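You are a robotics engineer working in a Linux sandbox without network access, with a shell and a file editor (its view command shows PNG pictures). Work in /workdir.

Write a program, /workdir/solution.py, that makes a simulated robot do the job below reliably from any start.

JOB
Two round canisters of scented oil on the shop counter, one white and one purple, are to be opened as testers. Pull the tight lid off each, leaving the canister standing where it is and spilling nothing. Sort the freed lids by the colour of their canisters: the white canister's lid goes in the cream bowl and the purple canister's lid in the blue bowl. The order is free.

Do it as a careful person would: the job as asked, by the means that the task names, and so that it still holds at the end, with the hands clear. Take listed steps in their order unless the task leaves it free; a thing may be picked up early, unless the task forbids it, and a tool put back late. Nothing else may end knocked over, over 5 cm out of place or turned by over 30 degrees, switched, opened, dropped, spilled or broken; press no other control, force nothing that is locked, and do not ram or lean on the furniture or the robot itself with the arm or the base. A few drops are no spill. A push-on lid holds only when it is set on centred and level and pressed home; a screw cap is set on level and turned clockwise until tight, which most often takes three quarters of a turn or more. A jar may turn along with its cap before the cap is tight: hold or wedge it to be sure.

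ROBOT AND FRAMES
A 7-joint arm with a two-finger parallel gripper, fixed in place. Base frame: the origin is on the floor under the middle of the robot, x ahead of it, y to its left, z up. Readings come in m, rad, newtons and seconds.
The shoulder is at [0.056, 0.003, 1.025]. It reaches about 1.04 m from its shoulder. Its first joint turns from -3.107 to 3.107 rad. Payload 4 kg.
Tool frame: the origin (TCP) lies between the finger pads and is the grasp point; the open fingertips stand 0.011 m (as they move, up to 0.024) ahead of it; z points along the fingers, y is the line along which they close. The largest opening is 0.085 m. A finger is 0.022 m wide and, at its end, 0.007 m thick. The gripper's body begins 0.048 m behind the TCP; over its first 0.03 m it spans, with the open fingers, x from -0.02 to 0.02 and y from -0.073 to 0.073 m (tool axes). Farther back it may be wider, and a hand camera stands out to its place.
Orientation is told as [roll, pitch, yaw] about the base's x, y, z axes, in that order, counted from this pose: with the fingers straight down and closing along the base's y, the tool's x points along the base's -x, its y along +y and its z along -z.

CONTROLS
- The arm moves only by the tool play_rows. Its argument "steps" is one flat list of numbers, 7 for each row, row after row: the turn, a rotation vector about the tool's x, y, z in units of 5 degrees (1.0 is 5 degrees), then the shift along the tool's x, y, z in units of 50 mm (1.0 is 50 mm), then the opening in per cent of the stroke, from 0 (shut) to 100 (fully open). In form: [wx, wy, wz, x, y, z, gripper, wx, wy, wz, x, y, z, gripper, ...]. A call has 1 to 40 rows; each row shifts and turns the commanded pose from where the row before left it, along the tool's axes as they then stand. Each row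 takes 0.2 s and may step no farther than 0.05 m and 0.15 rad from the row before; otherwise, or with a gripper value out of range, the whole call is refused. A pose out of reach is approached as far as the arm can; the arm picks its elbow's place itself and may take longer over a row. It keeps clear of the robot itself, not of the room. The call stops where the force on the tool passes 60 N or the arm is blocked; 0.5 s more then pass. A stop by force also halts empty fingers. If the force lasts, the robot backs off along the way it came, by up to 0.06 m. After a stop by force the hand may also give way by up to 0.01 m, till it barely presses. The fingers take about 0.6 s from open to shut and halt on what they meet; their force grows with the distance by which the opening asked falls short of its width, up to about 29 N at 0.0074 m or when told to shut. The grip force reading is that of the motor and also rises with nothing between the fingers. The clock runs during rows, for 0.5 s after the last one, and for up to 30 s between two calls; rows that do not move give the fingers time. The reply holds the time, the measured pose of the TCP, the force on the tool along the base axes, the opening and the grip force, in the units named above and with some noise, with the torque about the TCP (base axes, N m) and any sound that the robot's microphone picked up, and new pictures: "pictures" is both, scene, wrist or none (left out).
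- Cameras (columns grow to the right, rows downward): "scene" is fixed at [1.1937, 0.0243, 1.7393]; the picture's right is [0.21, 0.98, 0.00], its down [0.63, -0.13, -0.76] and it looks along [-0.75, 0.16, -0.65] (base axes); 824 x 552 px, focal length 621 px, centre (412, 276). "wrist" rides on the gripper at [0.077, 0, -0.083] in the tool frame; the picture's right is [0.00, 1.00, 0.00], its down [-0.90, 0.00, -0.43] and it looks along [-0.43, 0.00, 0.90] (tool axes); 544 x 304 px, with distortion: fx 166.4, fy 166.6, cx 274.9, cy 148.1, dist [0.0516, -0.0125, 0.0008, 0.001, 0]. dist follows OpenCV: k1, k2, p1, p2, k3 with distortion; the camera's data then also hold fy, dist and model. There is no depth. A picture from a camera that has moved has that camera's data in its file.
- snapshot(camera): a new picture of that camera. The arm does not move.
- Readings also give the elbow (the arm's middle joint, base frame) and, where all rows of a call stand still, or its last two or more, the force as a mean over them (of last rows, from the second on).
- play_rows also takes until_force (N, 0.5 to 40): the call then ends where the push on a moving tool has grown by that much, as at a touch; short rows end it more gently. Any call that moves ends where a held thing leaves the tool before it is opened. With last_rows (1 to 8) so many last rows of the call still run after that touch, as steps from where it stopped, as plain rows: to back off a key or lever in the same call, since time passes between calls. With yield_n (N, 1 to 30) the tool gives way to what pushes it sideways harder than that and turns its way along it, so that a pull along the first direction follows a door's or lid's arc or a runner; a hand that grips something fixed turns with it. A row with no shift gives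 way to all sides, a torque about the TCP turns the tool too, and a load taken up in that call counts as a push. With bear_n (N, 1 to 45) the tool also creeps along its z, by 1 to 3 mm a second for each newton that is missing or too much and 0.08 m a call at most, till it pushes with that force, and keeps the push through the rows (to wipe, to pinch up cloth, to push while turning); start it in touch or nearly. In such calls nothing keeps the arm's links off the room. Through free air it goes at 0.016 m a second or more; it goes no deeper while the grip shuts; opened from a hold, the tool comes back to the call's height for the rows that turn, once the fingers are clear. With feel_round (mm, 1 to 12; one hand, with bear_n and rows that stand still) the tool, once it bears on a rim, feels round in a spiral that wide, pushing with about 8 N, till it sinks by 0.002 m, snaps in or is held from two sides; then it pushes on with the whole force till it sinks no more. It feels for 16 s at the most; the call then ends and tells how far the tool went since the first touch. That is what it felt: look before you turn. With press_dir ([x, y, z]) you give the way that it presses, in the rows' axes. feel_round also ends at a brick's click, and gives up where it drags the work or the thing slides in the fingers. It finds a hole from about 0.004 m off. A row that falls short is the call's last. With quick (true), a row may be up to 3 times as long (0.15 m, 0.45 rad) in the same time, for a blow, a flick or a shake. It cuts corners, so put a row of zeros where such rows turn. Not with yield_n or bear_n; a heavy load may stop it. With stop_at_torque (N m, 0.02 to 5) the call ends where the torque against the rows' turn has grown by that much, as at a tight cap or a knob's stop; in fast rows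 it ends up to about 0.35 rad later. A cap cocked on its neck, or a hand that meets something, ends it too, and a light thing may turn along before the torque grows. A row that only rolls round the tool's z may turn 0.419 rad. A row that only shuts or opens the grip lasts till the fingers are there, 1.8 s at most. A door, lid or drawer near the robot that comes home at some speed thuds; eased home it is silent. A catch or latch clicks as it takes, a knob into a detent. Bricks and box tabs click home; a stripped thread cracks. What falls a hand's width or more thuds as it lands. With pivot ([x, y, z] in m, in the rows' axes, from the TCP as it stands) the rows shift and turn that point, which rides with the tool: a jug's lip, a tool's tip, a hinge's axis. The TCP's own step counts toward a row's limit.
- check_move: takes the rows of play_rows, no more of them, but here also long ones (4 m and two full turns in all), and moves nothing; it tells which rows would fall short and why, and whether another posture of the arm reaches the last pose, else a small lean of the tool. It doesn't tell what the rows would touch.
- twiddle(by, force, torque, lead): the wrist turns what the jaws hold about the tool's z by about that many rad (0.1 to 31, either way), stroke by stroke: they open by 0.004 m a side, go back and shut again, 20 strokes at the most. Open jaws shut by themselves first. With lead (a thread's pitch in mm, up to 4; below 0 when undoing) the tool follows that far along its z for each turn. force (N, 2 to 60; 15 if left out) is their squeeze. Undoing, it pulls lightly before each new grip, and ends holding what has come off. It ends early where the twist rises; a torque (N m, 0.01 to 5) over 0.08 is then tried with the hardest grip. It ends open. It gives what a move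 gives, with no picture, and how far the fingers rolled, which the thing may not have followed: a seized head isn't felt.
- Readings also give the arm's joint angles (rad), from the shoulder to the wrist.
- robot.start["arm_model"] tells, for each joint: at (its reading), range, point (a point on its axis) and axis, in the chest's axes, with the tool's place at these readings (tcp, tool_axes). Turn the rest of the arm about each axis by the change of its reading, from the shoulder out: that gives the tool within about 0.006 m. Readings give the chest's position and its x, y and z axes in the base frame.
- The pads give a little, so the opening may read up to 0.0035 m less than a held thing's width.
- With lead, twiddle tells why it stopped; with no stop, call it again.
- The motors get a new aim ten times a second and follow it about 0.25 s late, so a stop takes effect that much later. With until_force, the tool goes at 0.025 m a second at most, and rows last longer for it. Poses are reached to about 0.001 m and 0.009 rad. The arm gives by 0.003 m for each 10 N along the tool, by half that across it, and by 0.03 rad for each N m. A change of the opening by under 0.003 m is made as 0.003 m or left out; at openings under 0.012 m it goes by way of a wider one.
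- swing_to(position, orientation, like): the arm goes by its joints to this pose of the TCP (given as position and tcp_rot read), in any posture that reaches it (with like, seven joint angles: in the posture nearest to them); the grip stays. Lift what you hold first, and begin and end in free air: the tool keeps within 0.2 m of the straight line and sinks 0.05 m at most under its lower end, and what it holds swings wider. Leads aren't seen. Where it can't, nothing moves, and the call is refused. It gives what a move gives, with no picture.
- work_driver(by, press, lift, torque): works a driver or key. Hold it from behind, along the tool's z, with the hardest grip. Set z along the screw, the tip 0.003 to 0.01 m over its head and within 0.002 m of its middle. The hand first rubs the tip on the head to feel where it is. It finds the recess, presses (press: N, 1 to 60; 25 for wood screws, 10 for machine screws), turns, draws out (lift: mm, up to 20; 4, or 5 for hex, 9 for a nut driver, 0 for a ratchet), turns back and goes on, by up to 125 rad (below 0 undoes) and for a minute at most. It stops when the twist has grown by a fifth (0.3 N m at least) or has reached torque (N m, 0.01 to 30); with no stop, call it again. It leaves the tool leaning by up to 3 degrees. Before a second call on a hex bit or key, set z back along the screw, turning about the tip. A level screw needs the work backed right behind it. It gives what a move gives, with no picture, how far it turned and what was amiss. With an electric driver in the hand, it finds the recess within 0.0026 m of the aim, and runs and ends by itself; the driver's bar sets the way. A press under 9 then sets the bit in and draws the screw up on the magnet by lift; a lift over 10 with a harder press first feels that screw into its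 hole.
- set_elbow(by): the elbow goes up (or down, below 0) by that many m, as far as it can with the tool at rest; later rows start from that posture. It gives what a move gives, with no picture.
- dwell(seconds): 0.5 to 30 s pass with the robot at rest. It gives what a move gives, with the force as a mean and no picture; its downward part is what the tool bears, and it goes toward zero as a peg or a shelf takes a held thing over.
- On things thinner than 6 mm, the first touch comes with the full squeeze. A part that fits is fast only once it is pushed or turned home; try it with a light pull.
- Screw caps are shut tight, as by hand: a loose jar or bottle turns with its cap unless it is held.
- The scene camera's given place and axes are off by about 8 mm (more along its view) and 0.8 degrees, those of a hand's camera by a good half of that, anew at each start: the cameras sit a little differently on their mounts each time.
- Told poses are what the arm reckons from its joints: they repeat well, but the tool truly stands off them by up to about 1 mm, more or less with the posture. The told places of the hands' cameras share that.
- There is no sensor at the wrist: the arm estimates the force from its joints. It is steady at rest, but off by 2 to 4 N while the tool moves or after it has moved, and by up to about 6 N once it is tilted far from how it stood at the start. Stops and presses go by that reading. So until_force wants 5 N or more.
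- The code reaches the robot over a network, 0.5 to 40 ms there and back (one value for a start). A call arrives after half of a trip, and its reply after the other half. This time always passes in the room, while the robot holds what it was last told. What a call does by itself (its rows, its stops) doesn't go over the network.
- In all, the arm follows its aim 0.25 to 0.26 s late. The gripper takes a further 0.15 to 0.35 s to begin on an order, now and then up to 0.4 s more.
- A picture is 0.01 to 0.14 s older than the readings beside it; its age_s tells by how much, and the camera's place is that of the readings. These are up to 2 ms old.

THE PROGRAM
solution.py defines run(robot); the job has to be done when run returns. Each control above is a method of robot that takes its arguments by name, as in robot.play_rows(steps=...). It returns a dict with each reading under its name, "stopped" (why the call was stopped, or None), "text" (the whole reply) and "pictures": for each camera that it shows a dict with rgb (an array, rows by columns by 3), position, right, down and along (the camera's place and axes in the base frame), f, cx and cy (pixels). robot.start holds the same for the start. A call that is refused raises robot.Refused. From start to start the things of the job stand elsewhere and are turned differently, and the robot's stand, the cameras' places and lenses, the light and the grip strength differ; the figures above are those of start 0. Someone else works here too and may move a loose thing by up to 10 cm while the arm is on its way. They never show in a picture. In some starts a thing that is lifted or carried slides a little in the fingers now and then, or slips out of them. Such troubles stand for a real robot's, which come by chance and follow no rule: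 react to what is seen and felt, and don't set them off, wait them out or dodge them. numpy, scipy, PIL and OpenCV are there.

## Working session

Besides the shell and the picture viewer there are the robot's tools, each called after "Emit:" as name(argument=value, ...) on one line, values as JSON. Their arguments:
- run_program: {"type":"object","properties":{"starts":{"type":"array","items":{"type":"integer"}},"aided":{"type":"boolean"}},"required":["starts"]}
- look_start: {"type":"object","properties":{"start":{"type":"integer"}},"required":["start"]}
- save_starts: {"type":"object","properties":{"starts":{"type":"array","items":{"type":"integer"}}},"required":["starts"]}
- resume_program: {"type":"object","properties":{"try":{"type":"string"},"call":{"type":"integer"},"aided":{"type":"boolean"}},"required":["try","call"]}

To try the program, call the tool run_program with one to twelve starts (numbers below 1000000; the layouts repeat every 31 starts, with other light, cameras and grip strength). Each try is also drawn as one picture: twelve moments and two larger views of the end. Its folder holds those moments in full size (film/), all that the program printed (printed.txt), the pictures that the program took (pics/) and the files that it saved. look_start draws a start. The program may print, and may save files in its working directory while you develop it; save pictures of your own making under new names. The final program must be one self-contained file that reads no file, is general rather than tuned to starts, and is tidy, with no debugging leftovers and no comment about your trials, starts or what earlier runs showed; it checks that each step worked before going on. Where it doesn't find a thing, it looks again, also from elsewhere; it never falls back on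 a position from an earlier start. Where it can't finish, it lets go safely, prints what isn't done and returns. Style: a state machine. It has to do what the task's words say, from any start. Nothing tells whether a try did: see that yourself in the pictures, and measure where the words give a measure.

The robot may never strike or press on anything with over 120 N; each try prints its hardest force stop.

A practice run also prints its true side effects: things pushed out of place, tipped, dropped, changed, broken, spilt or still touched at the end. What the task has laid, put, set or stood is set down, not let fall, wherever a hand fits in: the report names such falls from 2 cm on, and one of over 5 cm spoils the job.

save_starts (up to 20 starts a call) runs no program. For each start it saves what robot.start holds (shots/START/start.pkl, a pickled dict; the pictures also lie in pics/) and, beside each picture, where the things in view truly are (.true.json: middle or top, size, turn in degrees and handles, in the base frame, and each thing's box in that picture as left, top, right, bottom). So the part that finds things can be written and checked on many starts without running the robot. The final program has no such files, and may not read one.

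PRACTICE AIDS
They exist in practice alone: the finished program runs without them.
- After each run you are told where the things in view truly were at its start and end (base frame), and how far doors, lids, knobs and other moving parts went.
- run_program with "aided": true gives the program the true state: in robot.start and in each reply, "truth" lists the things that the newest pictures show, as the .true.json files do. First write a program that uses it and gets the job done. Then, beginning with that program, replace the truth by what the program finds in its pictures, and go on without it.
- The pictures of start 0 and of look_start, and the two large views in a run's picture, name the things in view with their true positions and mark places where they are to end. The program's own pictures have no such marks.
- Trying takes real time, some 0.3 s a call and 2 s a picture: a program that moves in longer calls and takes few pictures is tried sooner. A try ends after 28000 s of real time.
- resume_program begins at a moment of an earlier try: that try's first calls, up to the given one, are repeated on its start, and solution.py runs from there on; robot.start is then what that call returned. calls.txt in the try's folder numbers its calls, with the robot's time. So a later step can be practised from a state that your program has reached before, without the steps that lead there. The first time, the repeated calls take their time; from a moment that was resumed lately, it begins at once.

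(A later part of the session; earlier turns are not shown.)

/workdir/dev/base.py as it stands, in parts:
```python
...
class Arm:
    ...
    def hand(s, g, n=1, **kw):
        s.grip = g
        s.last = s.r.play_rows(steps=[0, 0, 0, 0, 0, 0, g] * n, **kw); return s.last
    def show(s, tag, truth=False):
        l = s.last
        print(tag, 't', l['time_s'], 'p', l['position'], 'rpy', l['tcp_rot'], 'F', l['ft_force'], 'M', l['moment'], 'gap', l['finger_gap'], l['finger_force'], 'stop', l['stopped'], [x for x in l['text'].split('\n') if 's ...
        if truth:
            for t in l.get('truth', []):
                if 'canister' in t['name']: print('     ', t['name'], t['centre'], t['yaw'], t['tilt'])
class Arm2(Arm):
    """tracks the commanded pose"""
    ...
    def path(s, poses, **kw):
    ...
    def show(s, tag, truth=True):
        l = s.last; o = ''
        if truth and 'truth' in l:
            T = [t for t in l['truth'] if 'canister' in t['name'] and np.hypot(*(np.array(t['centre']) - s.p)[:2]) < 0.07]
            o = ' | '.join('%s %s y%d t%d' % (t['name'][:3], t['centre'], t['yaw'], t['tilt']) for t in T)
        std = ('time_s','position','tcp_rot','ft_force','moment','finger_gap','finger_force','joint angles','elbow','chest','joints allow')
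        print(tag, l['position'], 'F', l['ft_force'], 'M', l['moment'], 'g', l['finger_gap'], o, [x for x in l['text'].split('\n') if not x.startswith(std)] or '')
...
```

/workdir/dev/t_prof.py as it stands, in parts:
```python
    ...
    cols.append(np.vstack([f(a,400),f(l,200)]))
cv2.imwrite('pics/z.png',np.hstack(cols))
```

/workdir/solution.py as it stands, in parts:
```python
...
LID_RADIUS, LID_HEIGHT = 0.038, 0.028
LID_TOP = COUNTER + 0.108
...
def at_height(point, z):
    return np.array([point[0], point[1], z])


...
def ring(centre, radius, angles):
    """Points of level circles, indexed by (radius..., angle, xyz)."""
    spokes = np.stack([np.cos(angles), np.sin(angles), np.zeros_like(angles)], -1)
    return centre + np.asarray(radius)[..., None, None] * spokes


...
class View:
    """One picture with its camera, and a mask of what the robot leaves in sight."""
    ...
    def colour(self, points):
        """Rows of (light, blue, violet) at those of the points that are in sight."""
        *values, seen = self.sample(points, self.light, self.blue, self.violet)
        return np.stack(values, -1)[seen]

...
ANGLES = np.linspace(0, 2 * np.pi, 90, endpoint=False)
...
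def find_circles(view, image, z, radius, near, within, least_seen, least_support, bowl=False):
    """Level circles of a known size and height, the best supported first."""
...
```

```bash
cd /workdir && cat src/d_job.py; cat dev/hook.py dev/build.sh dev/rep.py
```

```text
# ---------------------------------------------------------------- the job

GRIP_BELOW_TOP = 0.005
HOVER_HEIGHT = LID_TOP + 0.085
CARRY_HEIGHT = LID_TOP + 0.042
SURVEY_HEIGHT = COUNTER + 0.31
RELEASE_HEIGHT = BOWL_RIM + 0.002
RELEASE_GAP = 2 * LID_RADIUS + 0.0036   # any wider and the fingers' backs can wedge in the bowl
LEAST_TILT = np.radians(22)
ROCKING = [(0.03, 0.001), (0.045, 0.002), (0.06, 0.003), (0.06, 0.005), (0.08, 0.007)]   # rad, m of press


class Job:
    """The state machine: each state is a method that returns the next state."""

    def __init__(self, robot):
        self.arm = Arm(robot)
        self.offset = {"wrist": np.zeros(3), "scene": np.zeros(3)}
        self.calibrated = False
        self.places = {}            # canisters and bowls, by colour
        self.clutter = []
        self.todo = list(BOWL_FOR)
        self.freed = set()
        self.failed = {}
        self.tries = {}
        self.colour = None          # the canister being dealt with
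        self.lid = None             # middle of its lid's top
        self.grasp = None
        self.release = None
        self.held = None            # outline of the lid in the hand, in the tool frame

    def run(self):
        state = self.unfold
        while state is not None:
            state = state()

    # -- helpers

    def view(self, reading, camera):
        return View(reading, camera, self.offset[camera], self.held)

    def look(self, camera="wrist"):
        return self.view(self.arm.picture(camera), camera)

    def worn_out(self, step, limit):
        """Count a try at a step; tell whether there have been too many."""
        key = (self.colour, step)
        self.tries[key] = self.tries.get(key, 0) + 1
        return self.tries[key] > limit

    def holding(self):
        return abs(self.arm.gap - 2 * LID_RADIUS) < 0.005

    def obstacles(self, but=None):
        rows = [[*place[:2], 0.01, CLUTTER_TOP] for place in self.clutter]
        rows.append([*self.arm.position[:2], 2.0, COUNTER - 0.015])
        for name, place in self.places.items():
            if name != but:
                rows.append([*place[:2], LID_RADIUS, LID_TOP] if name in BOWL_FOR
                            else [*place[:2], BOWL_RADIUS, BOWL_RIM])
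        return np.array(rows)

    def travel(self, goal, height, step=0.03):
        """Go up, across and down to a pose, as low as is clear from the given height on."""
        obstacles = self.obstacles()
        for extra in (0.0, 0.03, 0.06, 0.09):
            ends = [pose.moved(z=max(pose.position[2], height + extra)) for pose in (self.arm.pose, goal)]
            across = between(*[(pose.position, pose.axes) for pose in ends], 0.025, 0.15)
            if min(clearance(*point, obstacles, self.held) for point in across) > 0.012:
                break
        return self.arm.move(*ends, goal, step=step)

    def things_in(self, view):
        found = find_canisters(view, SHOULDER, 1.0)
        for colour in BOWL_FOR.values():
            found[colour] = find_bowl(view, colour, SHOULDER, 1.0)
        return {name: place for name, place in found.items() if place is not None}

    def observe(self):
        """Look with both cameras, update the places and return the names of the things seen."""
        reading = self.arm.picture("both")
        far, near = (self.things_in(self.view(reading, camera)) for camera in ("scene", "wrist"))
        shifts = [near[name] - far[name] for name in near if name in far and apart(near[name], far[name]) < 0.05]
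        shift = np.median(shifts, axis=0) if shifts else np.zeros(3)
        self.offset["scene"] = self.offset["scene"] + shift
        seen = {name: place + shift for name, place in far.items()} | near
        self.places.update(seen)
        return set(seen)

    def survey_pose(self, point, swivel=0.0):
        """A high pose from which the hand's camera overlooks a point and its surroundings."""
        distance = np.clip(apart(point, SHOULDER) - 0.24, 0.36, 0.55)
        azimuth = bearing(point) + swivel
        position = at_height(SHOULDER + distance * heading(azimuth), SURVEY_HEIGHT)
        return Pose(position, azimuth, np.radians(40)).moved()

    def middle(self):
        return np.mean(list(self.places.values()) or [self.arm.position], axis=0)

    def search(self, wanted, point):
        """Look from one place after another until all the wanted things have been seen."""
        wanted = set(wanted)
        for swivel in (0.0, 0.45, -0.45, -1.0, 1.0):
            self.travel(self.survey_pose(point, swivel), SURVEY_HEIGHT)
            wanted -= self.observe()
            if not wanted:
                return True
        return False

    def sight_lid(self, within):
        """The top of the lid that is being dealt with, as the hand's camera finds it now."""
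        lids = find_lids(self.look(), self.lid[2], self.lid, within)
        return min(lids, key=lambda lid: apart(lid.centre, self.lid), default=None)

    def give_up(self, reason):
        self.failed[self.colour] = reason
        self.todo.remove(self.colour)
        return self.choose

    # -- states

    def unfold(self):
        """Lift the hand out of the clutter and turn it so that its camera is on top."""
        arm = self.arm
        self.places = self.things_in(self.view(arm.reading, "scene"))
        start, axes, azimuth = arm.position, arm.axes, bearing(arm.position)
        across = np.cross(heading(azimuth), UP)
        outwards = max(0.42 - apart(start, SHOULDER), 0.0) * heading(azimuth)
        arm.move((at_height(start, max(start[2], SURVEY_HEIGHT - 0.14)), axes),
                 (at_height(start, SURVEY_HEIGHT - 0.06), turn(0.38 * across) @ axes),
                 (at_height(start + outwards, SURVEY_HEIGHT), turn(0.6 * across) @ axes))
        if arm.position[2] > SURVEY_HEIGHT - 0.04:
            for point in (self.middle(), arm.position):
                if arm.swing(self.survey_pose(point)) or (arm.unwind() and arm.swing(self.survey_pose(point))):
                    return self.survey
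        self.failed = dict.fromkeys(self.todo, "the hand could not be raised and turned")
        return self.report

    def survey(self):
        """Find the canisters, the bowls and the clutter."""
        everything = {*BOWL_FOR, *BOWL_FOR.values()}
        self.search(everything - set(self.places), self.middle())
        if apart(self.survey_pose(self.middle()).position, self.arm.position) > 0.08:
            self.search([], self.middle())
        views = [self.view(self.arm.reading, camera) for camera in ("scene", "wrist")]
        self.clutter = find_clutter(views, self.places.values())
        return self.choose

    def choose(self):
        """Take the nearer of the canisters that are left."""
        if not self.todo:
            return self.park
        self.colour = min(self.todo, key=lambda c: apart(self.places[c], SHOULDER) if c in self.places else 9)
        if self.colour not in self.places or BOWL_FOR[self.colour] not in self.places:
            return self.give_up("the canister or its bowl was not found")
        self.lid = at_height(self.places[self.colour], LID_TOP)
        return self.hover

    def hover(self):
        """Plan the grasp, go above the lid and find it again from there."""
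        if self.worn_out("hover", 12):
            return self.give_up("the hand could not be set round the lid")
        bowl = self.places[BOWL_FOR[self.colour]]
        tilt = Pose(bowl, bearing(bowl), LEAST_TILT).moved(z=RELEASE_HEIGHT + 0.015).tilt
        on_canister = self.lid[2] == LID_TOP
        self.grasp = choose_pose(self.lid - GRIP_BELOW_TOP * UP,
                                 self.obstacles(but=self.colour if on_canister else None), tilt)
        if self.grasp is None:
            return self.give_up("the lid is out of reach")
        if not self.travel(self.grasp.moved(back=0.06, z=HOVER_HEIGHT), HOVER_HEIGHT):
            return self.relocate
        lid = self.sight_lid(0.03)
        if lid is None:
            return self.relocate
        shift, self.lid = apart(lid.centre, self.lid), lid.centre
        if on_canister:
            self.places[self.colour] = lid.centre
        if shift > 0.015:
            return self.hover
        return self.reach if self.calibrated else self.calibrate

    def relocate(self):
        """The lid is not where it was: look the counter over again."""
        if self.colour in self.freed:
            return self.find_lost_lid
        if not self.search([self.colour], self.lid):
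            return self.give_up("the canister was not found again")
        self.lid = at_height(self.places[self.colour], LID_TOP)
        return self.hover

    def calibrate(self):
        """Find how the camera sits on the hand: only its offset turns when the hand rolls over the lid."""
        arm = self.arm
        position, axes = arm.position, arm.axes
        design, measured = [], []
        for roll in (0.8, -0.8, 0.0):
            arm.move((position, axes @ turn([0, 0, roll])))
            view = self.look()
            lids = find_lids(view, LID_TOP, self.lid, 0.03)
            if not lids:
                return self.relocate
            measured.append(view.origin + (lids[0].centre - view.origin) * LID_RADIUS / lids[0].radius)
            design.append(np.hstack([np.eye(3)[:, :2], -pose_of(arm.reading)[1]]))
        design, measured = np.vstack(design), np.ravel(np.array(measured) - LID_TOP * UP)
        solution = np.linalg.lstsq(design, measured, rcond=None)[0]
        if np.abs(design @ solution - measured).max() > 0.004:
            return self.hover
        self.offset["wrist"] = solution[2:]
        self.calibrated = True
        return self.hover

    def reach(self):
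        """Come down round the lid, measuring it once more from close by."""
        arm = self.arm
        self.grasp.position = self.lid - GRIP_BELOW_TOP * UP
        arm.move(self.grasp.moved(back=0.012, z=self.lid[2] + 0.032), step=0.02)
        lid = self.sight_lid(0.015)
        if lid is None or apart(lid.centre, self.lid) > 0.008:
            return self.hover
        self.lid = lid.centre
        self.grasp.position = self.lid - GRIP_BELOW_TOP * UP
        arm.move(self.grasp.moved(z=self.lid[2] + 0.02), step=0.015)
        arm.move(self.grasp, step=0.005, until_force=8)
        if arm.position[2] > self.grasp.position[2] + 0.004:
            return self.hover
        lid = self.sight_lid(0.015)
        if lid is None or apart(lid.centre, self.grasp.position) > 0.004:
            return self.hover
        return self.grip

    def grip(self):
        arm = self.arm
        arm.set_gap(0.0)
        if not self.holding():
            arm.set_gap(STROKE)
            return self.hover
        outline = np.vstack([ring(self.lid - depth * UP, LID_RADIUS + 0.002, ANGLES[::3])
                             for depth in (0, LID_HEIGHT)])
        self.held = (outline - arm.position) @ arm.axes
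        return self.lift if self.colour in self.freed else self.pry

    def pry(self):
        """Rock the lid from side to side, pressing the canister on the counter, until it pops."""
        arm = self.arm
        position, axes = arm.position, arm.axes
        axis = heading(self.grasp.azimuth)
        arm.popped = False
        for (angle, press), side in itertools.product(ROCKING, (1, -1)):
            if not arm.move((position - press * UP, turn(side * angle * axis) @ axes), twist=0.03) or arm.popped:
                break
        arm.move((position + (0.002 if arm.popped else 0.0) * UP, axes), twist=0.03)
        if arm.popped:
            self.freed.add(self.colour)
            return self.lift
        return self.let_go

    def let_go(self):
        """The lid has stayed on: release it and begin again."""
        self.arm.set_gap(STROKE)
        self.held = None
        self.freed.discard(self.colour)
        return self.give_up("the lid would not come off") if self.worn_out("pry", 2) else self.hover

    def lift(self):
        """Draw the lid up, making sure at first that the canister stays behind."""
        arm = self.arm
        if self.lid[2] == LID_TOP:
            before = self.look("scene")
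            arm.rise(0.009, step=0.005)
            if self.holding() and canister_rose(before, self.look("scene"), self.lid):
                arm.move(self.grasp, step=0.004)
                return self.let_go
        if self.holding():
            arm.move(self.grasp.moved(z=self.lid[2] + 0.016), self.grasp.moved(z=CARRY_HEIGHT), step=0.012)
        return self.carry if self.holding() else self.find_lost_lid

    def carry(self):
        """Bring the lid over its bowl and find the rim there, beyond the lid."""
        arm, name = self.arm, BOWL_FOR[self.colour]
        if self.worn_out("carry", 8):
            return self.put_back
        self.release = choose_pose(at_height(self.places[name], RELEASE_HEIGHT), self.obstacles(but=name),
                                   self.grasp.tilt)
        if self.release is None:
            return self.put_back
        arrived = self.travel(self.release.moved(back=0.025, z=BOWL_RIM + 0.04), CARRY_HEIGHT, step=0.025)
        if not self.holding():
            return self.find_lost_lid
        rim = find_bowl(self.look(), name, self.places[name], 0.13, least_seen=0.25) if arrived else None
        if rim is None:
            return self.find_moved_bowl
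        shift, self.places[name] = apart(rim, self.places[name]), rim
        return self.set_down if shift < 0.012 else self.carry

    def find_moved_bowl(self):
        """The bowl is not where it was: look for it from over the counter, the lid still in hand."""
        name = BOWL_FOR[self.colour]
        others = [place for other, place in self.places.items() if other != name]
        for spot in [self.arm.position, (self.places[name] + self.middle()) / 2] + others:
            self.travel(Pose(spot, bearing(spot), 0.1).moved(z=CARRY_HEIGHT + 0.02), CARRY_HEIGHT)
            if not self.holding():
                return self.find_lost_lid
            if name in self.observe():
                return self.carry
        return self.put_back

    def set_down(self):
        """Lower the lid into the bowl, open the fingers just enough and draw them out."""
        arm = self.arm
        self.release.position = at_height(self.places[BOWL_FOR[self.colour]], RELEASE_HEIGHT)
        arm.move(self.release.moved(z=BOWL_RIM + 0.03), step=0.015)
        if self.holding() and not arm.move(self.release, step=0.005, until_force=7) and self.holding():
            if arm.position[2] > RELEASE_HEIGHT + 0.012:
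                return self.carry
            arm.rise(0.002)
        if not self.holding():
            return self.find_lost_lid
        arm.set_gap(RELEASE_GAP)
        self.held = None
        arm.rise(0.025, step=0.007)
        arm.set_gap(STROKE)
        return self.check

    def check(self):
        """See that the lid lies in its bowl."""
        name = BOWL_FOR[self.colour]
        self.travel(self.release.moved(back=0.04, z=CARRY_HEIGHT), CARRY_HEIGHT)
        view = self.look()
        rim = find_bowl(view, name, self.places[name], 0.12)
        if rim is not None and find_lids(view, LID_TOP_IN_BOWL, rim, 0.025):
            self.places[name] = rim
            self.todo.remove(self.colour)
            return self.choose
        return self.find_lost_lid

    def find_lost_lid(self):
        self.held = None
        self.arm.set_gap(STROKE)
        self.arm.move(self.arm.pose.moved(z=HOVER_HEIGHT))
        self.look("both" if False else "wrist")
        self.search([], self.arm.position)
        return self.give_up("the lid was lost")

    def put_back(self):
        """The lid cannot be brought to its bowl: lay it back on its canister."""
        self.travel(self.grasp.moved(z=self.grasp.position[2] + 0.025), CARRY_HEIGHT)
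        self.arm.move(self.grasp, step=0.005, until_force=7)
        self.arm.set_gap(STROKE)
        self.held = None
        return self.give_up("the lid could not be brought into its bowl")

    def park(self):
        self.travel(self.survey_pose(self.middle()), HOVER_HEIGHT)
        self.observe()
        return self.report

    def report(self):
        for colour, reason in self.failed.items():
            print(f"Not done: the {colour} canister's lid is not in the {BOWL_FOR[colour]} bowl ({reason}).")
        if not self.failed:
            print("Both canisters are open and each lid lies in its bowl.")
        return None


def run(robot):
    Job(robot).run()


# ---- development logging (not part of the final program)
import pickle as _pk, time as _tm
class _Spy:
    def __init__(s, r): s.r = r; s.start = r.start; s.Refused = r.Refused; s.log = [dict(r.start, state='start', n=0)]; s.state = ''; s.n = 0; s.notes = []
    def __getattr__(s, k):
        def f(**kw):
            o = getattr(s.r, k)(**kw); s.n += 1
            s.log.append(dict(o, state=s.state, n=s.n, off={a: b.copy() for a, b in s.job.offset.items()}, held=s.job.held))
            if o['stopped']: s.notes.append('STOP#%d(%s)' % (s.n, o['stopped'][:70]))
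            if 'heard' in o: s.notes.append('%s#%d' % (o['heard'], s.n))
            if 'out of reach' in o['text']: s.notes.append('REACH#%d' % s.n)
            return o
        return f
def run(robot):
    spy = _Spy(robot); job = Job(spy); spy.job = job
    state = job.unfold; lines = []
    try:
        while state is not None:
            spy.state = state.__name__; n0 = spy.n; spy.notes = []
            state = state()
            lines.append('%s:%d' % (spy.state, n0 + 1) + ('[' + ' '.join(spy.notes) + ']' if spy.notes else ''))
            spy.log[-1].setdefault('after', []).append(dict(state=spy.state, places=dict(job.places), lid=job.lid, colour=job.colour, clutter=job.clutter, off=dict(job.offset),
                 grasp=job.grasp and (job.grasp.position, job.grasp.azimuth, job.grasp.tilt), release=job.release and (job.release.position, job.release.azimuth, job.release.tilt)))
    finally:
        open('trace.txt', 'w').write(' '.join(lines) + '\n')
        _pk.dump(spy.log, open('log.pkl', 'wb'))
cd /workdir; cat src/*.py > solution.py; [ "$1" = dev ] && cat dev/hook.py >> solution.py; python3 -c "import solution"
"""summary of logged runs: python3 dev/rep.py FIRST [LAST]"""
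import sys,glob,pickle,numpy as np
def runs(a,b):
    return [d for d in sorted(glob.glob('runs/*')) if a<=int(d[5:8])<=b]
def truth_near(l,name,p):
    T=[t for t in l.get('truth',[]) if t['name']==name]
    return min(T,key=lambda t:np.hypot(*(np.array(t['centre'])-p)[:2]),default=None)
if __name__=='__main__':
  a=int(sys.argv[1]); b=int(sys.argv[2]) if len(sys.argv)>2 else 999
  for d in runs(a,b):
    try: L=pickle.load(open(d+'/log.pkl','rb'))
    except Exception as e: print(d,e); continue
    print('==',d[5:],open(d+'/trace.txt').read().strip()); o=[]; last=L[0]
    for l in L:
        if l.get('truth'): last=l
        for A in l.get('after',[]):
            mm=lambda v:np.round(np.array(v)*1000,1).tolist()
            if A['state']=='calibrate': o.append('off%s'%mm(A['off']['wrist']))
            if A['state']=='reach':
                t=truth_near(last,'canister lid',A['lid']); g=A['grasp']
                o.append('grasp(t%d s%d)'%(np.degrees(g[2]),np.degrees(g[1]-np.arctan2(g[0][1]-.003,g[0][0]-.056))))
                if t: o.append('e%s'%mm((A['lid']-t['centre'])[:2]))
            if A['state']=='set_down':
                g=A['release']; t=truth_near(last,'mixing bowl',g[0])
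                o.append('rel(t%d s%d)'%(np.degrees(g[2]),np.degrees(g[1]-np.arctan2(g[0][1]-.003,g[0][0]-.056))))
                if t: o.append('e%s'%mm((g[0]-t['centre'])[:2]))
    print('   ',*o, '|',open(d+'/printed.txt').read().strip()[-200:].replace('Both canisters are open and each lid lies in its bowl.','OK'))
```

```bash
cd /workdir && python3 dev/rep.py 8 8; cat > dev/show.py <<'E'
"""python3 dev/show.py RUN FROM TO : readings"""
import sys,glob,pickle,numpy as np
L=pickle.load(open(glob.glob('runs/'+sys.argv[1]+'*')[0]+'/log.pkl','rb'))
for l in L[int(sys.argv[2]):int(sys.argv[3])+1]:
    print(l['n'],l['state'],'t%.1f'%l['time_s'],np.round(l['position'],4),np.round(l['tcp_rot'],3),'F',l['ft_force'],'M',l['moment'],'gap',l['finger_gap'],l['finger_force'],l.get('heard',''),l.get('stopped') or '',list(l.get('pictures',{})))
E
python3 dev/show.py 008_start15 10 24; cat runs/008_start15/calls.txt | sed -n 12,24p | cut -c1-300; ls runs/008_start15 runs/008_start15/film
```

```text
== 008_start0 unfold:1 survey:3 choose:5 hover:5 calibrate:7 hover:13 reach:15 hover:17 reach:19 hover:24 reach:26 hover:31 reach:33 hover:38 reach:40 hover:42 reach:44 hover:49 reach:51 hover:53 reach:55 hover:57 reach:59 hover:61 reach:63 hover:68 reach:70 hover:75 choose:75 hover:75 reach:77 hover:82 reach:84 hover:89 reach:91 hover:96 reach:98 hover:103 reach:105 hover:110 reach:112 hover:117 reach:119 hover:124 reach:126 hover:131 reach:133 hover:138 reach:140 hover:145 reach:147 hover:152 reach:154 hover:159 choose:159 park:159 report:161
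    off[0.4, -0.7, 2.1] grasp(t23 s0) e[-0.1, 0.0] grasp(t23 s0) e[-0.1, 0.5] grasp(t23 s0) e[-0.1, 0.2] grasp(t23 s0) e[0.0, 0.4] grasp(t23 s0) e[-0.1, 0.1] grasp(t23 s0) e[-0.1, 0.5] grasp(t23 s0) e[-0.1, -0.2] grasp(t23 s0) e[-0.1, -0.0] grasp(t23 s0) e[-0.1, -0.1] grasp(t23 s0) e[0.0, 0.4] grasp(t23 s0) e[-0.1, 0.4] grasp(t25 s0) e[0.5, -0.0] grasp(t25 s0) e[0.6, 0.1] grasp(t25 s0) e[0.7, 0.0] grasp(t25 s0) e[0.7, 0.1] grasp(t25 s0) e[0.6, 0.1] grasp(t25 s0) e[0.7, 0.1] grasp(t25 s0) e[0.7, 0.0] grasp(t25 s0) e[0.7, 0.0] grasp(t25 s0) e[0.5, -0.1] grasp(t25 s0) e[0.6, 0.1] grasp(t25 s0) e[0.5, 0.3] grasp(t25 s0) e[0.6, 0.1] | one: the white canister's lid is not in the cream bowl (the hand could not be set round the lid).
Not done: the purple canister's lid is not in the blue bowl (the hand could not be set round the lid).
== 008_start15 unfold:1 survey:3 choose:5 hover:5 calibrate:7 hover:13 reach:15 grip:20[STOP#20(stopped in row 2: the held thing left the tool; the commanded pose is ) crash#20] hover:22 relocate:24 hover:26 relocate:28[REACH#36] choose:38 hover:38 reach:40 hover:45 reach:47 hover:52 reach:54 hover:59 reach:61 hover:66 reach:68 hover:73 reach:75 hover:80 reach:82 hover:87 reach:89 hover:94 reach:96 hover:101 reach:103 hover:108 reach:110 hover:115 reach:117 hover:122 choose:122 park:122 report:124
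    off[8.1, -1.2, -2.7] grasp(t22 s0) e[0.7, 1.1] grasp(t22 s0) e[0.7, 0.8] grasp(t22 s0) e[0.8, 0.8] grasp(t22 s0) e[0.8, 0.9] grasp(t22 s0) e[0.7, 1.0] grasp(t22 s0) e[0.9, 0.8] grasp(t22 s0) e[0.7, 1.1] grasp(t22 s0) e[0.7, 0.7] grasp(t22 s0) e[0.8, 0.9] grasp(t22 s0) e[0.8, 0.8] grasp(t22 s0) e[1.0, 0.9] grasp(t22 s0) e[0.7, 0.8] grasp(t22 s0) e[0.8, 0.8] | Not done: the white canister's lid is not in the cream bowl (the canister was not found again).
Not done: the purple canister's lid is not in the blue bowl (the hand could not be set round the lid).
== 008_start2 unfold:1 survey:3 choose:5 hover:5 calibrate:7 hover:13 reach:15 hover:20 reach:22 hover:27 reach:29 hover:34 reach:36 hover:41 reach:43 hover:48 reach:50 hover:55 reach:57 hover:62 reach:64 hover:69 reach:71 hover:76 reach:78 hover:83 reach:85 hover:90 choose:90 hover:90 reach:92 grip:97 pry:98 let_go:109 hover:110 reach:112 grip:117 pry:118 let_go:129 hover:130 reach:132 grip:137 pry:138 let_go:149 choose:150 park:150 report:152
    off[-0.3, -4.1, 0.3] grasp(t26 s0) e[0.0, 0.8] grasp(t26 s0) e[-0.2, 1.1] grasp(t26 s0) e[-0.1, 1.0] grasp(t26 s0) e[-0.0, 1.0] grasp(t26 s0) e[-0.2, 1.0] grasp(t26 s0) e[-0.2, 1.0] grasp(t26 s0) e[-0.1, 0.8] grasp(t26 s0) e[0.1, 0.9] grasp(t26 s0) e[0.0, 0.7] grasp(t26 s0) e[-0.1, 0.8] grasp(t26 s0) e[-0.0, 1.0] grasp(t48 s0) e[0.7, 0.3] grasp(t48 s0) e[0.0, 0.9] grasp(t48 s0) e[0.9, 0.8] | Not done: the purple canister's lid is not in the blue bowl (the hand could not be set round the lid).
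Not done: the white canister's lid is not in the cream bowl (the lid would not come off).
10 calibrate t25.6 [0.3823 0.1497 1.2718] [ 0.283  0.267 -1.885] F [2.2, 1.7, -1.9] M [-0.13, 0.25, 0.01] gap 0.0853 0.0   ['wrist']
11 calibrate t27.6 [0.3826 0.1495 1.2722] [-2.000e-03  3.840e-01 -2.722e+00] F [0.8, 1.8, -1.8] M [-0.19, 0.12, -0.02] gap 0.0853 0.0   []
12 calibrate t28.3 [0.3826 0.1496 1.272 ] [ 0.     0.384 -2.721] F [0.7, 1.9, -1.9] M [-0.2, 0.09, -0.02] gap 0.0853 0.1   ['wrist']
13 hover t29.5 [0.3801 0.1467 1.2721] [-2.000e-03  3.840e-01 -2.722e+00] F [0.7, 1.2, -2.3] M [-0.09, 0.09, -0.01] gap 0.0853 0.0   []
14 hover t30.2 [0.3802 0.1468 1.272 ] [ 0.     0.384 -2.721] F [0.5, 1.2, -2.3] M [-0.09, 0.08, 0.0] gap 0.0853 0.0   ['wrist']
15 reach t31.6 [0.4305 0.172  1.2191] [-2.000e-03  3.820e-01 -2.721e+00] F [0.3, 1.6, -1.4] M [-0.16, -0.06, -0.03] gap 0.0853 0.1   []
16 reach t32.3 [0.4304 0.1715 1.2193] [ 0.     0.384 -2.721] F [0.5, 1.5, -1.9] M [-0.14, -0.06, -0.03] gap 0.0853 0.1   ['wrist']
17 reach t33.2 [0.4414 0.1768 1.2076] [ 0.     0.382 -2.721] F [1.1, 1.7, -0.4] M [-0.23, 0.21, -0.08] gap 0.0853 0.0   []
18 reach t34.8 [0.4416 0.1758 1.182 ] [-2.000e-03  3.820e-01 -2.723e+00] F [1.6, 0.8, -0.3] M [0.0, 0.26, 0.03] gap 0.0853 0.2   []
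19 reach t35.5 [0.4415 0.176  1.1823] [ 0.     0.384 -2.721] F [1.7, 0.7, 0.3] M [0.0, 0.29, 0.03] gap 0.0853 0.1   ['wrist']
20 grip t36.7 [0.4415 0.1764 1.1824] [-2.000e-03  3.820e-01 -2.723e+00] F [0.8, 2.7, -0.8] M [-0.15, 0.06, -0.07] gap 0.0843 42.8 crash stopped in row 2: the held thing left the tool; the commanded pose is now the measured one []
21 grip t37.7 [0.4415 0.1764 1.1824] [-2.000e-03  3.820e-01 -2.723e+00] F [0.8, 1.7, -1.1] M [-0.19, 0.04, -0.02] gap 0.0853 0.3   []
22 hover t39.4 [0.3866 0.1509 1.272 ] [-2.000e-03  3.840e-01 -2.723e+00] F [1.6, 1.5, -1.0] M [-0.08, 0.21, 0.04] gap 0.0853 0.1   []
23 hover t40.1 [0.3869 0.1511 1.2717] [-2.000e-03  3.820e-01 -2.723e+00] F [1.8, 1.5, -1.2] M [-0.09, 0.22, 0.05] gap 0.0853 0.1   ['wrist']
24 relocate t42.1 [0.3841 0.1501 1.389 ] [ 0.     0.695 -2.716] F [1.9, 2.4, 0.0] M [-0.06, 0.29, -0.12] gap 0.0853 0.1   []
12 28.3 s play_rows
13 29.5 s play_rows
14 30.2 s play_rows
15 31.6 s play_rows
16 32.3 s play_rows
17 33.2 s play_rows
18 34.8 s play_rows
19 35.5 s play_rows
20 36.7 s play_rows
21 37.7 s play_rows
22 39.4 s play_rows
23 40.1 s play_rows
24 42.1 s play_rows
runs/008_start15:
calls.txt
film
film.png
log.pkl
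pics
printed.txt
solution.py
trace.txt

runs/008_start15/film:
00_0s.png
01_21s.png
02_39s.png
03_48s.png
04_62s.png
05_73s.png
06_84s.png
07_100s.png
08_119s.png
09_134s.png
10_159s.png
11_175s.png
```

```bash
cd /workdir; cat > dev/pic.py <<'E'
"""python3 dev/pic.py RUN:N[:cam] ... -> pics/z.png"""
import sys,glob,pickle,numpy as np,cv2
ims=[];cache={}
for a in sys.argv[1:]:
    p=a.split(':'); d=glob.glob('runs/'+p[0])[0]
    L=cache.setdefault(d,None) or pickle.load(open(d+'/log.pkl','rb')); cache[d]=L
    l=[x for x in L if x['n']==int(p[1])][0]
    cam=p[2] if len(p)>2 else list(l['pictures'])[-1]
    im=l['pictures'][cam]['rgb'][...,::-1].copy()
    im=cv2.resize(im,(816,456) if cam=='wrist' else (680,456)); im=np.pad(im,((0,0),(0,816-im.shape[1]),(0,0)))
    cv2.putText(im,a+' '+l['state'],(5,20),0,.6,(0,0,255),2); ims.append(im)
if len(ims)%2: ims.append(ims[0]*0)
cv2.imwrite('pics/z.png',np.vstack([np.hstack(ims[i:i+2]) for i in range(0,len(ims),2)]))
E
python3 dev/pic.py 008_start15:19 008_start15:23 008_start0:16 008_start0:23 008_start2:19 008_start2:96
```

```text
(no output)
```

View /workdir/pics/z.png

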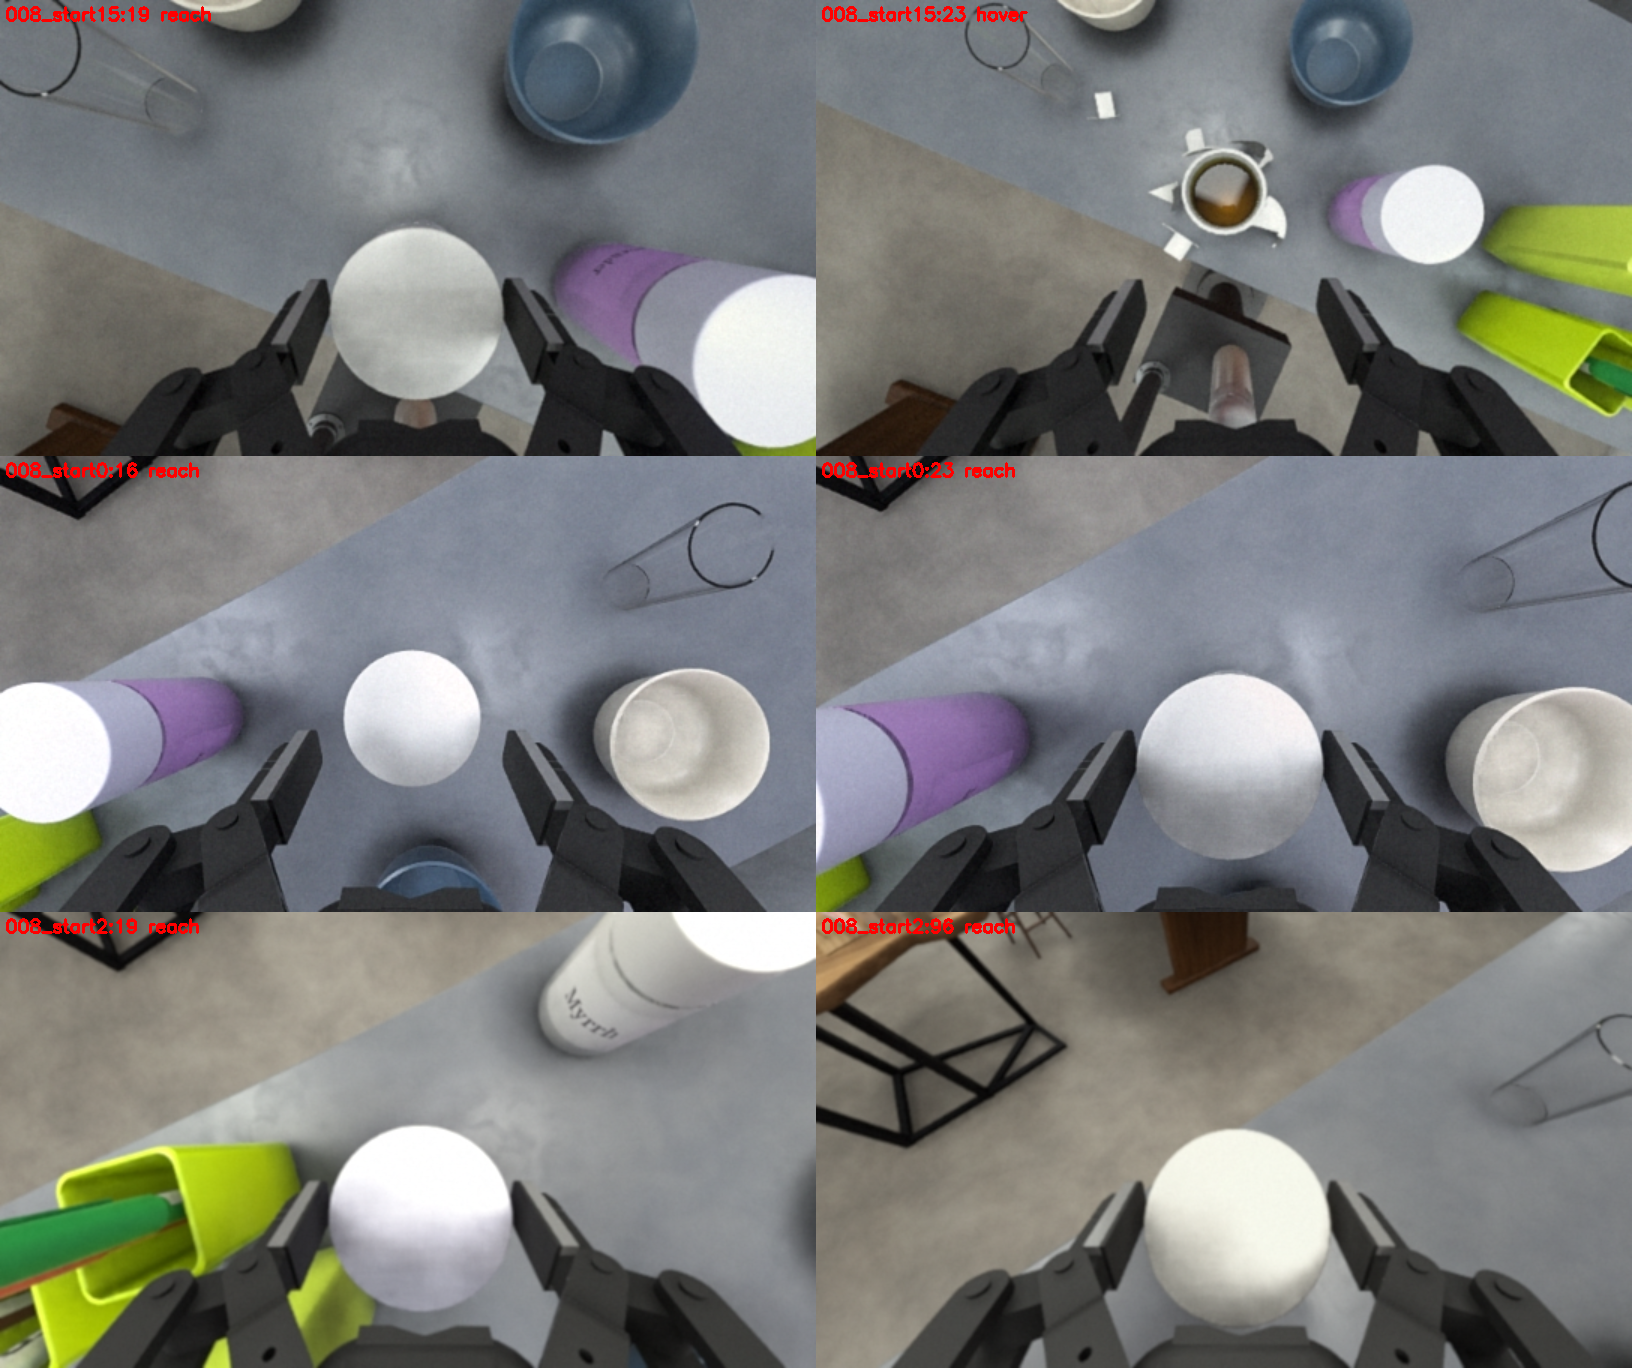

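```bash
cd /workdir && cat > dev/t_lid.py <<'E'
import sys,glob,pickle,numpy as np
sys.path.insert(0,'.')
from solution import *
for d,ns in (('008_start15',(16,19,44,51)),('008_start0',(16,18,23,30,81)),('008_start2',(16,19,26,93,96))):
    L=pickle.load(open('runs/'+d+'/log.pkl','rb'))
    for n in ns:
        l=L[n]; v=View(l,'wrist',l['off']['wrist']); p=at_height(l['position'],LID_TOP)
        for c in find_circles(v,v.light,LID_TOP,LID_RADIUS,p,0.03,0.2,0.3):
            face = v.colour(ring(c.centre, c.radius * np.linspace(0.1, 0.8, 6), ANGLES))
            print(d,n,'r%.4f seen%.2f sup%.2f'%(c.radius,c.seen,c.support),np.round(np.percentile(face[:,0],[10,50,90])-np.percentile(v.light,99.8),2),np.round(np.median(face[:,1:],0),2))
E
python3 dev/t_lid.py; cat dev/base.py
```

```text
008_start15 16 r0.0379 seen1.00 sup0.90 [-0.12 -0.09 -0.06] [-0.01 -0.02]
008_start15 19 r0.0378 seen0.79 sup1.00 [-0.36 -0.32 -0.21] [-0.01 -0.02]
008_start15 44 r0.0377 seen0.79 sup0.99 [-0.38 -0.23 -0.08] [0.09 0.03]
008_start15 51 r0.0377 seen0.80 sup0.99 [-0.38 -0.21 -0.08] [0.09 0.03]
008_start0 16 r0.0377 seen1.00 sup1.00 [-0.28 -0.07 -0.02] [0.03 0.01]
008_start0 23 r0.0375 seen0.79 sup0.97 [-0.54 -0.17 -0.03] [0.04 0.01]
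008_start0 30 r0.0375 seen0.79 sup0.97 [-0.55 -0.17 -0.03] [0.04 0.01]
008_start0 81 r0.0375 seen0.79 sup1.00 [-0.4  -0.12 -0.02] [0.11 0.04]
008_start2 16 r0.0377 seen1.00 sup1.00 [-0.12 -0.   -0.  ] [0. 0.]
008_start2 19 r0.0372 seen0.71 sup1.00 [-0.41 -0.06 -0.  ] [0.02 0.02]
008_start2 26 r0.0373 seen0.70 sup1.00 [-0.4  -0.05 -0.  ] [0.02 0.02]
008_start2 93 r0.0376 seen1.00 sup1.00 [-0.07 -0.01 -0.  ] [-0.05 -0.03]
008_start2 96 r0.0371 seen0.62 sup0.96 [-0.17 -0.01 -0.  ] [-0.05 -0.03]
import numpy as np, cv2, time, pickle
from scipy.spatial.transform import Rotation as Rot
np.set_printoptions(precision=4, suppress=True, linewidth=200)
R0 = np.diag([-1., 1., -1.])
UP = np.array([0, 0, 1.])
def rot_of(rpy): return Rot.from_euler('xyz', rpy).as_matrix() @ R0
def rpy_of(R): return Rot.from_matrix(R @ R0).as_euler('xyz')
def tool_rot(az, tilt):
    """camera on top; fingers point along azimuth az, tilt from straight down"""
    h = np.array([np.cos(az), np.sin(az), 0])
    z = np.sin(tilt) * h - np.cos(tilt) * UP
    x = np.cos(tilt) * h + np.sin(tilt) * UP
    return np.column_stack([x, np.cross(z, x), z])
class Kin:
    def __init__(s, start):
        m = start['arm_model']; c = np.array(start['chest position'])
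        s.at = np.array(m['at']); s.rng = np.array(m['range'])
        s.pt = np.array(m['point']) + c; s.ax = np.array(m['axis']); s.ax /= np.linalg.norm(s.ax, axis=1)[:, None]
        s.tcp = np.array(m['tcp']) + c; s.R = Rot.from_matrix(np.array(m['tool_axes']).T).as_matrix()
    def fk(s, q):
        R = np.eye(3); t = np.zeros(3); P = []; A = []
        Rs = Rot.from_rotvec(s.ax * (q - s.at)[:, None]).as_matrix()
        for i in range(7):
            P.append(R @ s.pt[i] + t); A.append(R @ s.ax[i])
            t = t + R @ (s.pt[i] - Rs[i] @ s.pt[i]); R = R @ Rs[i]
        return R @ s.tcp + t, R @ s.R, np.array(P), np.array(A)
    def ik(s, p, R, q):
        q = np.array(q, float)
        for it in range(100):
            pp, RR, P, A = s.fk(q)
            e = np.r_[p - pp, 0.3 * Rot.from_matrix(R @ RR.T).as_rotvec()]
            if np.linalg.norm(e) < 2e-4: return q
            J = np.vstack([np.cross(A, pp - P).T, 0.3 * A.T])
            d = J.T @ np.linalg.solve(J @ J.T + 1e-3 * np.eye(6), e)
            q = np.clip(q + d * min(1, 0.3 / np.abs(d).max()), s.rng[:, 0], s.rng[:, 1])
        return None
class Arm:
    def __init__(s, robot):
        s.r = robot; s.last = robot.start; s.grip = 100
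    @property
    def p(s): return np.array(s.last['position'])
    @property
    def R(s): return rot_of(s.last['tcp_rot'])
    def rows(s, p, R, v=0.03, w=0.12, grip=None, p0=None, R0_=None):
        p0 = s.p if p0 is None else p0; Ra = s.R if R0_ is None else R0_
        g = s.grip if grip is None else grip
        rv = Rot.from_matrix(Ra.T @ R).as_rotvec()
        n = int(max(1, np.ceil(np.linalg.norm(p - p0) / v), np.ceil(np.linalg.norm(rv) / w)))
        out = []
        for i in range(n):
            Ri = Ra @ Rot.from_rotvec(rv * i / n).as_matrix()
            out += list(rv / n / np.radians(5)) + list(Ri.T @ (p - p0) / n / 0.05) + [g]
        return [float(x) for x in out]
    def go(s, p, R=None, v=0.03, w=0.12, **kw):
        R = s.R if R is None else R
        rows = s.rows(np.array(p, float), R, v, w)
        for k in range(0, len(rows), 280):
            s.last = s.r.play_rows(steps=rows[k:k + 280], **kw)
        return s.last
    def hand(s, g, n=1, **kw):
        s.grip = g
        s.last = s.r.play_rows(steps=[0, 0, 0, 0, 0, 0, g] * n, **kw); return s.last
    def show(s, tag, truth=False):
        l = s.last
        print(tag, 't', l['time_s'], 'p', l['position'], 'rpy', l['tcp_rot'], 'F', l['ft_force'], 'M', l['moment'], 'gap', l['finger_gap'], l['finger_force'], 'stop', l['stopped'], [x for x in l['text'].split('\n') if 'sound' in x.lower() or 'hear' in x.lower()])
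        if truth:
            for t in l.get('truth', []):
                if 'canister' in t['name']: print('     ', t['name'], t['centre'], t['yaw'], t['tilt'])
class Arm2(Arm):
    """tracks the commanded pose"""
    def __init__(s, robot):
        super().__init__(robot); s.cp = s.p; s.cR = s.R
    def path(s, poses, **kw):
        rows = []; p, R = s.cp, s.cR
        v = kw.pop('v', 0.03); w = kw.pop('w', 0.12)
        for (p1, R1) in poses:
            rows += s.rows(np.array(p1), R1, v, w, p0=p, R0_=R); p, R = np.array(p1), R1
        for k in range(0, len(rows), 280):
            s.last = s.r.play_rows(steps=rows[k:k + 280], **kw)
        s.cp, s.cR = p, R
        if s.last['stopped']: s.cp, s.cR = s.p, s.R
        return s.last
    def go(s, p, R=None, **kw): return s.path([(p, s.cR if R is None else R)], **kw)
    def show(s, tag, truth=True):
        l = s.last; o = ''
        if truth and 'truth' in l:
            T = [t for t in l['truth'] if 'canister' in t['name'] and np.hypot(*(np.array(t['centre']) - s.p)[:2]) < 0.07]
            o = ' | '.join('%s %s y%d t%d' % (t['name'][:3], t['centre'], t['yaw'], t['tilt']) for t in T)
        std = ('time_s','position','tcp_rot','ft_force','moment','finger_gap','finger_force','joint angles','elbow','chest','joints allow')
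        print(tag, l['position'], 'F', l['ft_force'], 'M', l['moment'], 'g', l['finger_gap'], o, [x for x in l['text'].split('\n') if not x.startswith(std)] or '')
def turned(p, R, about, rv):
    Q = Rot.from_rotvec(rv).as_matrix()
    return about + Q @ (p - about), Q @ R
```

```bash
cd /workdir && cat > dev/e6.py <<'E'
def run(robot):
    a = Arm2(robot)
    for g in (78, 75.5, 80, 75, 80, 74.5, 80, 74, 80, 73.5, 80, 73, 80, 72, 80, 71, 80, 70, 80, 69):
        a.hand(g / 0.85, 3)
        l = a.last
        if g != 80: print(g, 'gap', l['finger_gap'], 'ff', l['finger_force'], l['ft_force'], l.get('heard'), l['stopped'])
        if l.get('heard'): break
E
cat dev/base.py dev/e6.py > solution.py
```

```text
(no output)
```

Emit:
resume_program(try="008_start15", call=19, aided=true)

```text
start 15: the program ran to its end; ended at 65 s after 20 calls; force stops 0; side effects: canister a/cap is still touched; picture: runs/009_start15/film.png
truly, at the start (base frame, m): lidded canister middle [0.441, 0.175, 1.128], turned -2.0 degrees; canister lid middle [0.441, 0.175, 1.173], turned -2.0 degrees; mixing bowl middle [0.596, 0.378, 1.104], turned 170.0 degrees; lidded canister middle [0.486, 0.025, 1.128], turned 139.0 degrees; canister lid middle [0.486, 0.025, 1.173], turned 139.0 degrees; mixing bowl middle [0.621, 0.127, 1.104], turned -99.0 degrees; marker pen middle [0.44, -0.266, 1.151], turned -90.0 degrees; pen pot middle [0.44, -0.254, 1.129], turned -100.0 degrees; tip cup middle [0.45, -0.352, 1.129], turned -90.0 degrees; marker cap middle [0.439, -0.266, 1.206], turned -90.0 degrees; marker pen middle [0.464, -0.24, 1.183], turned -90.0 degrees; marker pen middle [0.43, -0.178, 1.151], turned -90.0 degrees; pen pot middle [0.43, -0.166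, 1.129], turned -100.0 degrees; marker cap middle [0.429, -0.178, 1.206], turned -90.0 degrees; marker pen middle [0.43, -0.152, 1.151], turned -90.0 degrees; marker cap middle [0.429, -0.152, 1.206], turned -90.0 degrees
truly, at the end (base frame, m): lidded canister middle [0.441, 0.175, 1.128], turned -2.0 degrees; canister lid middle [0.441, 0.175, 1.173], turned -2.0 degrees; mixing bowl middle [0.596, 0.378, 1.104], turned 170.0 degrees; lidded canister middle [0.486, 0.025, 1.128], turned 139.0 degrees; canister lid middle [0.486, 0.025, 1.173], turned 139.0 degrees; mixing bowl middle [0.621, 0.127, 1.104], turned -99.0 degrees; small glass middle [0.48, 0.402, 1.119], turned -90.0 degrees; marker cap middle [0.529, -0.137, 1.206], turned -90.0 degrees; marker pen middle [0.53, -0.137, 1.151], turned -90.0 degrees; marker cap middle [0.429, -0.152, 1.206], turned -90.0 degrees; marker pen middle [0.43, -0.152, 1.151], turned -90.0 degrees; pen pot middle [0.53, -0.151, 1.135], turned -100.0 degrees; pen pot middle [0.43, -0.166, 1.129], turned -100.0 degrees; marker cap middle [0.529, -0.163, 1.206], turned -90.0 degrees; marker pen middle [0.53, -0.163, 1.151], turned -90.0 degrees; marker cap middle [0.429, -0.178, 1.206], turned -90.0 degrees
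78 gap 0.0781 ff 0.0 [1.6, 0.8, 0.2] None None
75.5 gap 0.0753 ff 0.1 [1.4, 1.0, 0.1] None None
75 gap 0.0753 ff 0.0 [1.0, 1.1, 0.8] None None
74.5 gap 0.0747 ff 1.3 [1.5, 1.1, 0.8] None None
74 gap 0.0747 ff 0.1 [1.1, 1.3, 0.4] None None
73.5 gap 0.0747 ff 3.3 [1.3, 1.2, 0.7] None None
73 gap 0.0747 ff 20.6 [1.2, 1.3, 0.5] None None
72 gap 0.0747 ff 21.0 [0.6, 1.6, 2.7] None None
71 gap 0.0747 ff 20.6 [-0.2, 1.7, 0.1] None None
70 gap 0.0747 ff 25.1 [-0.3, 1.9, 0.0] None None
69 gap 0.0747 ff 25.6 [-0.3, 1.9, -0.3] None None
```

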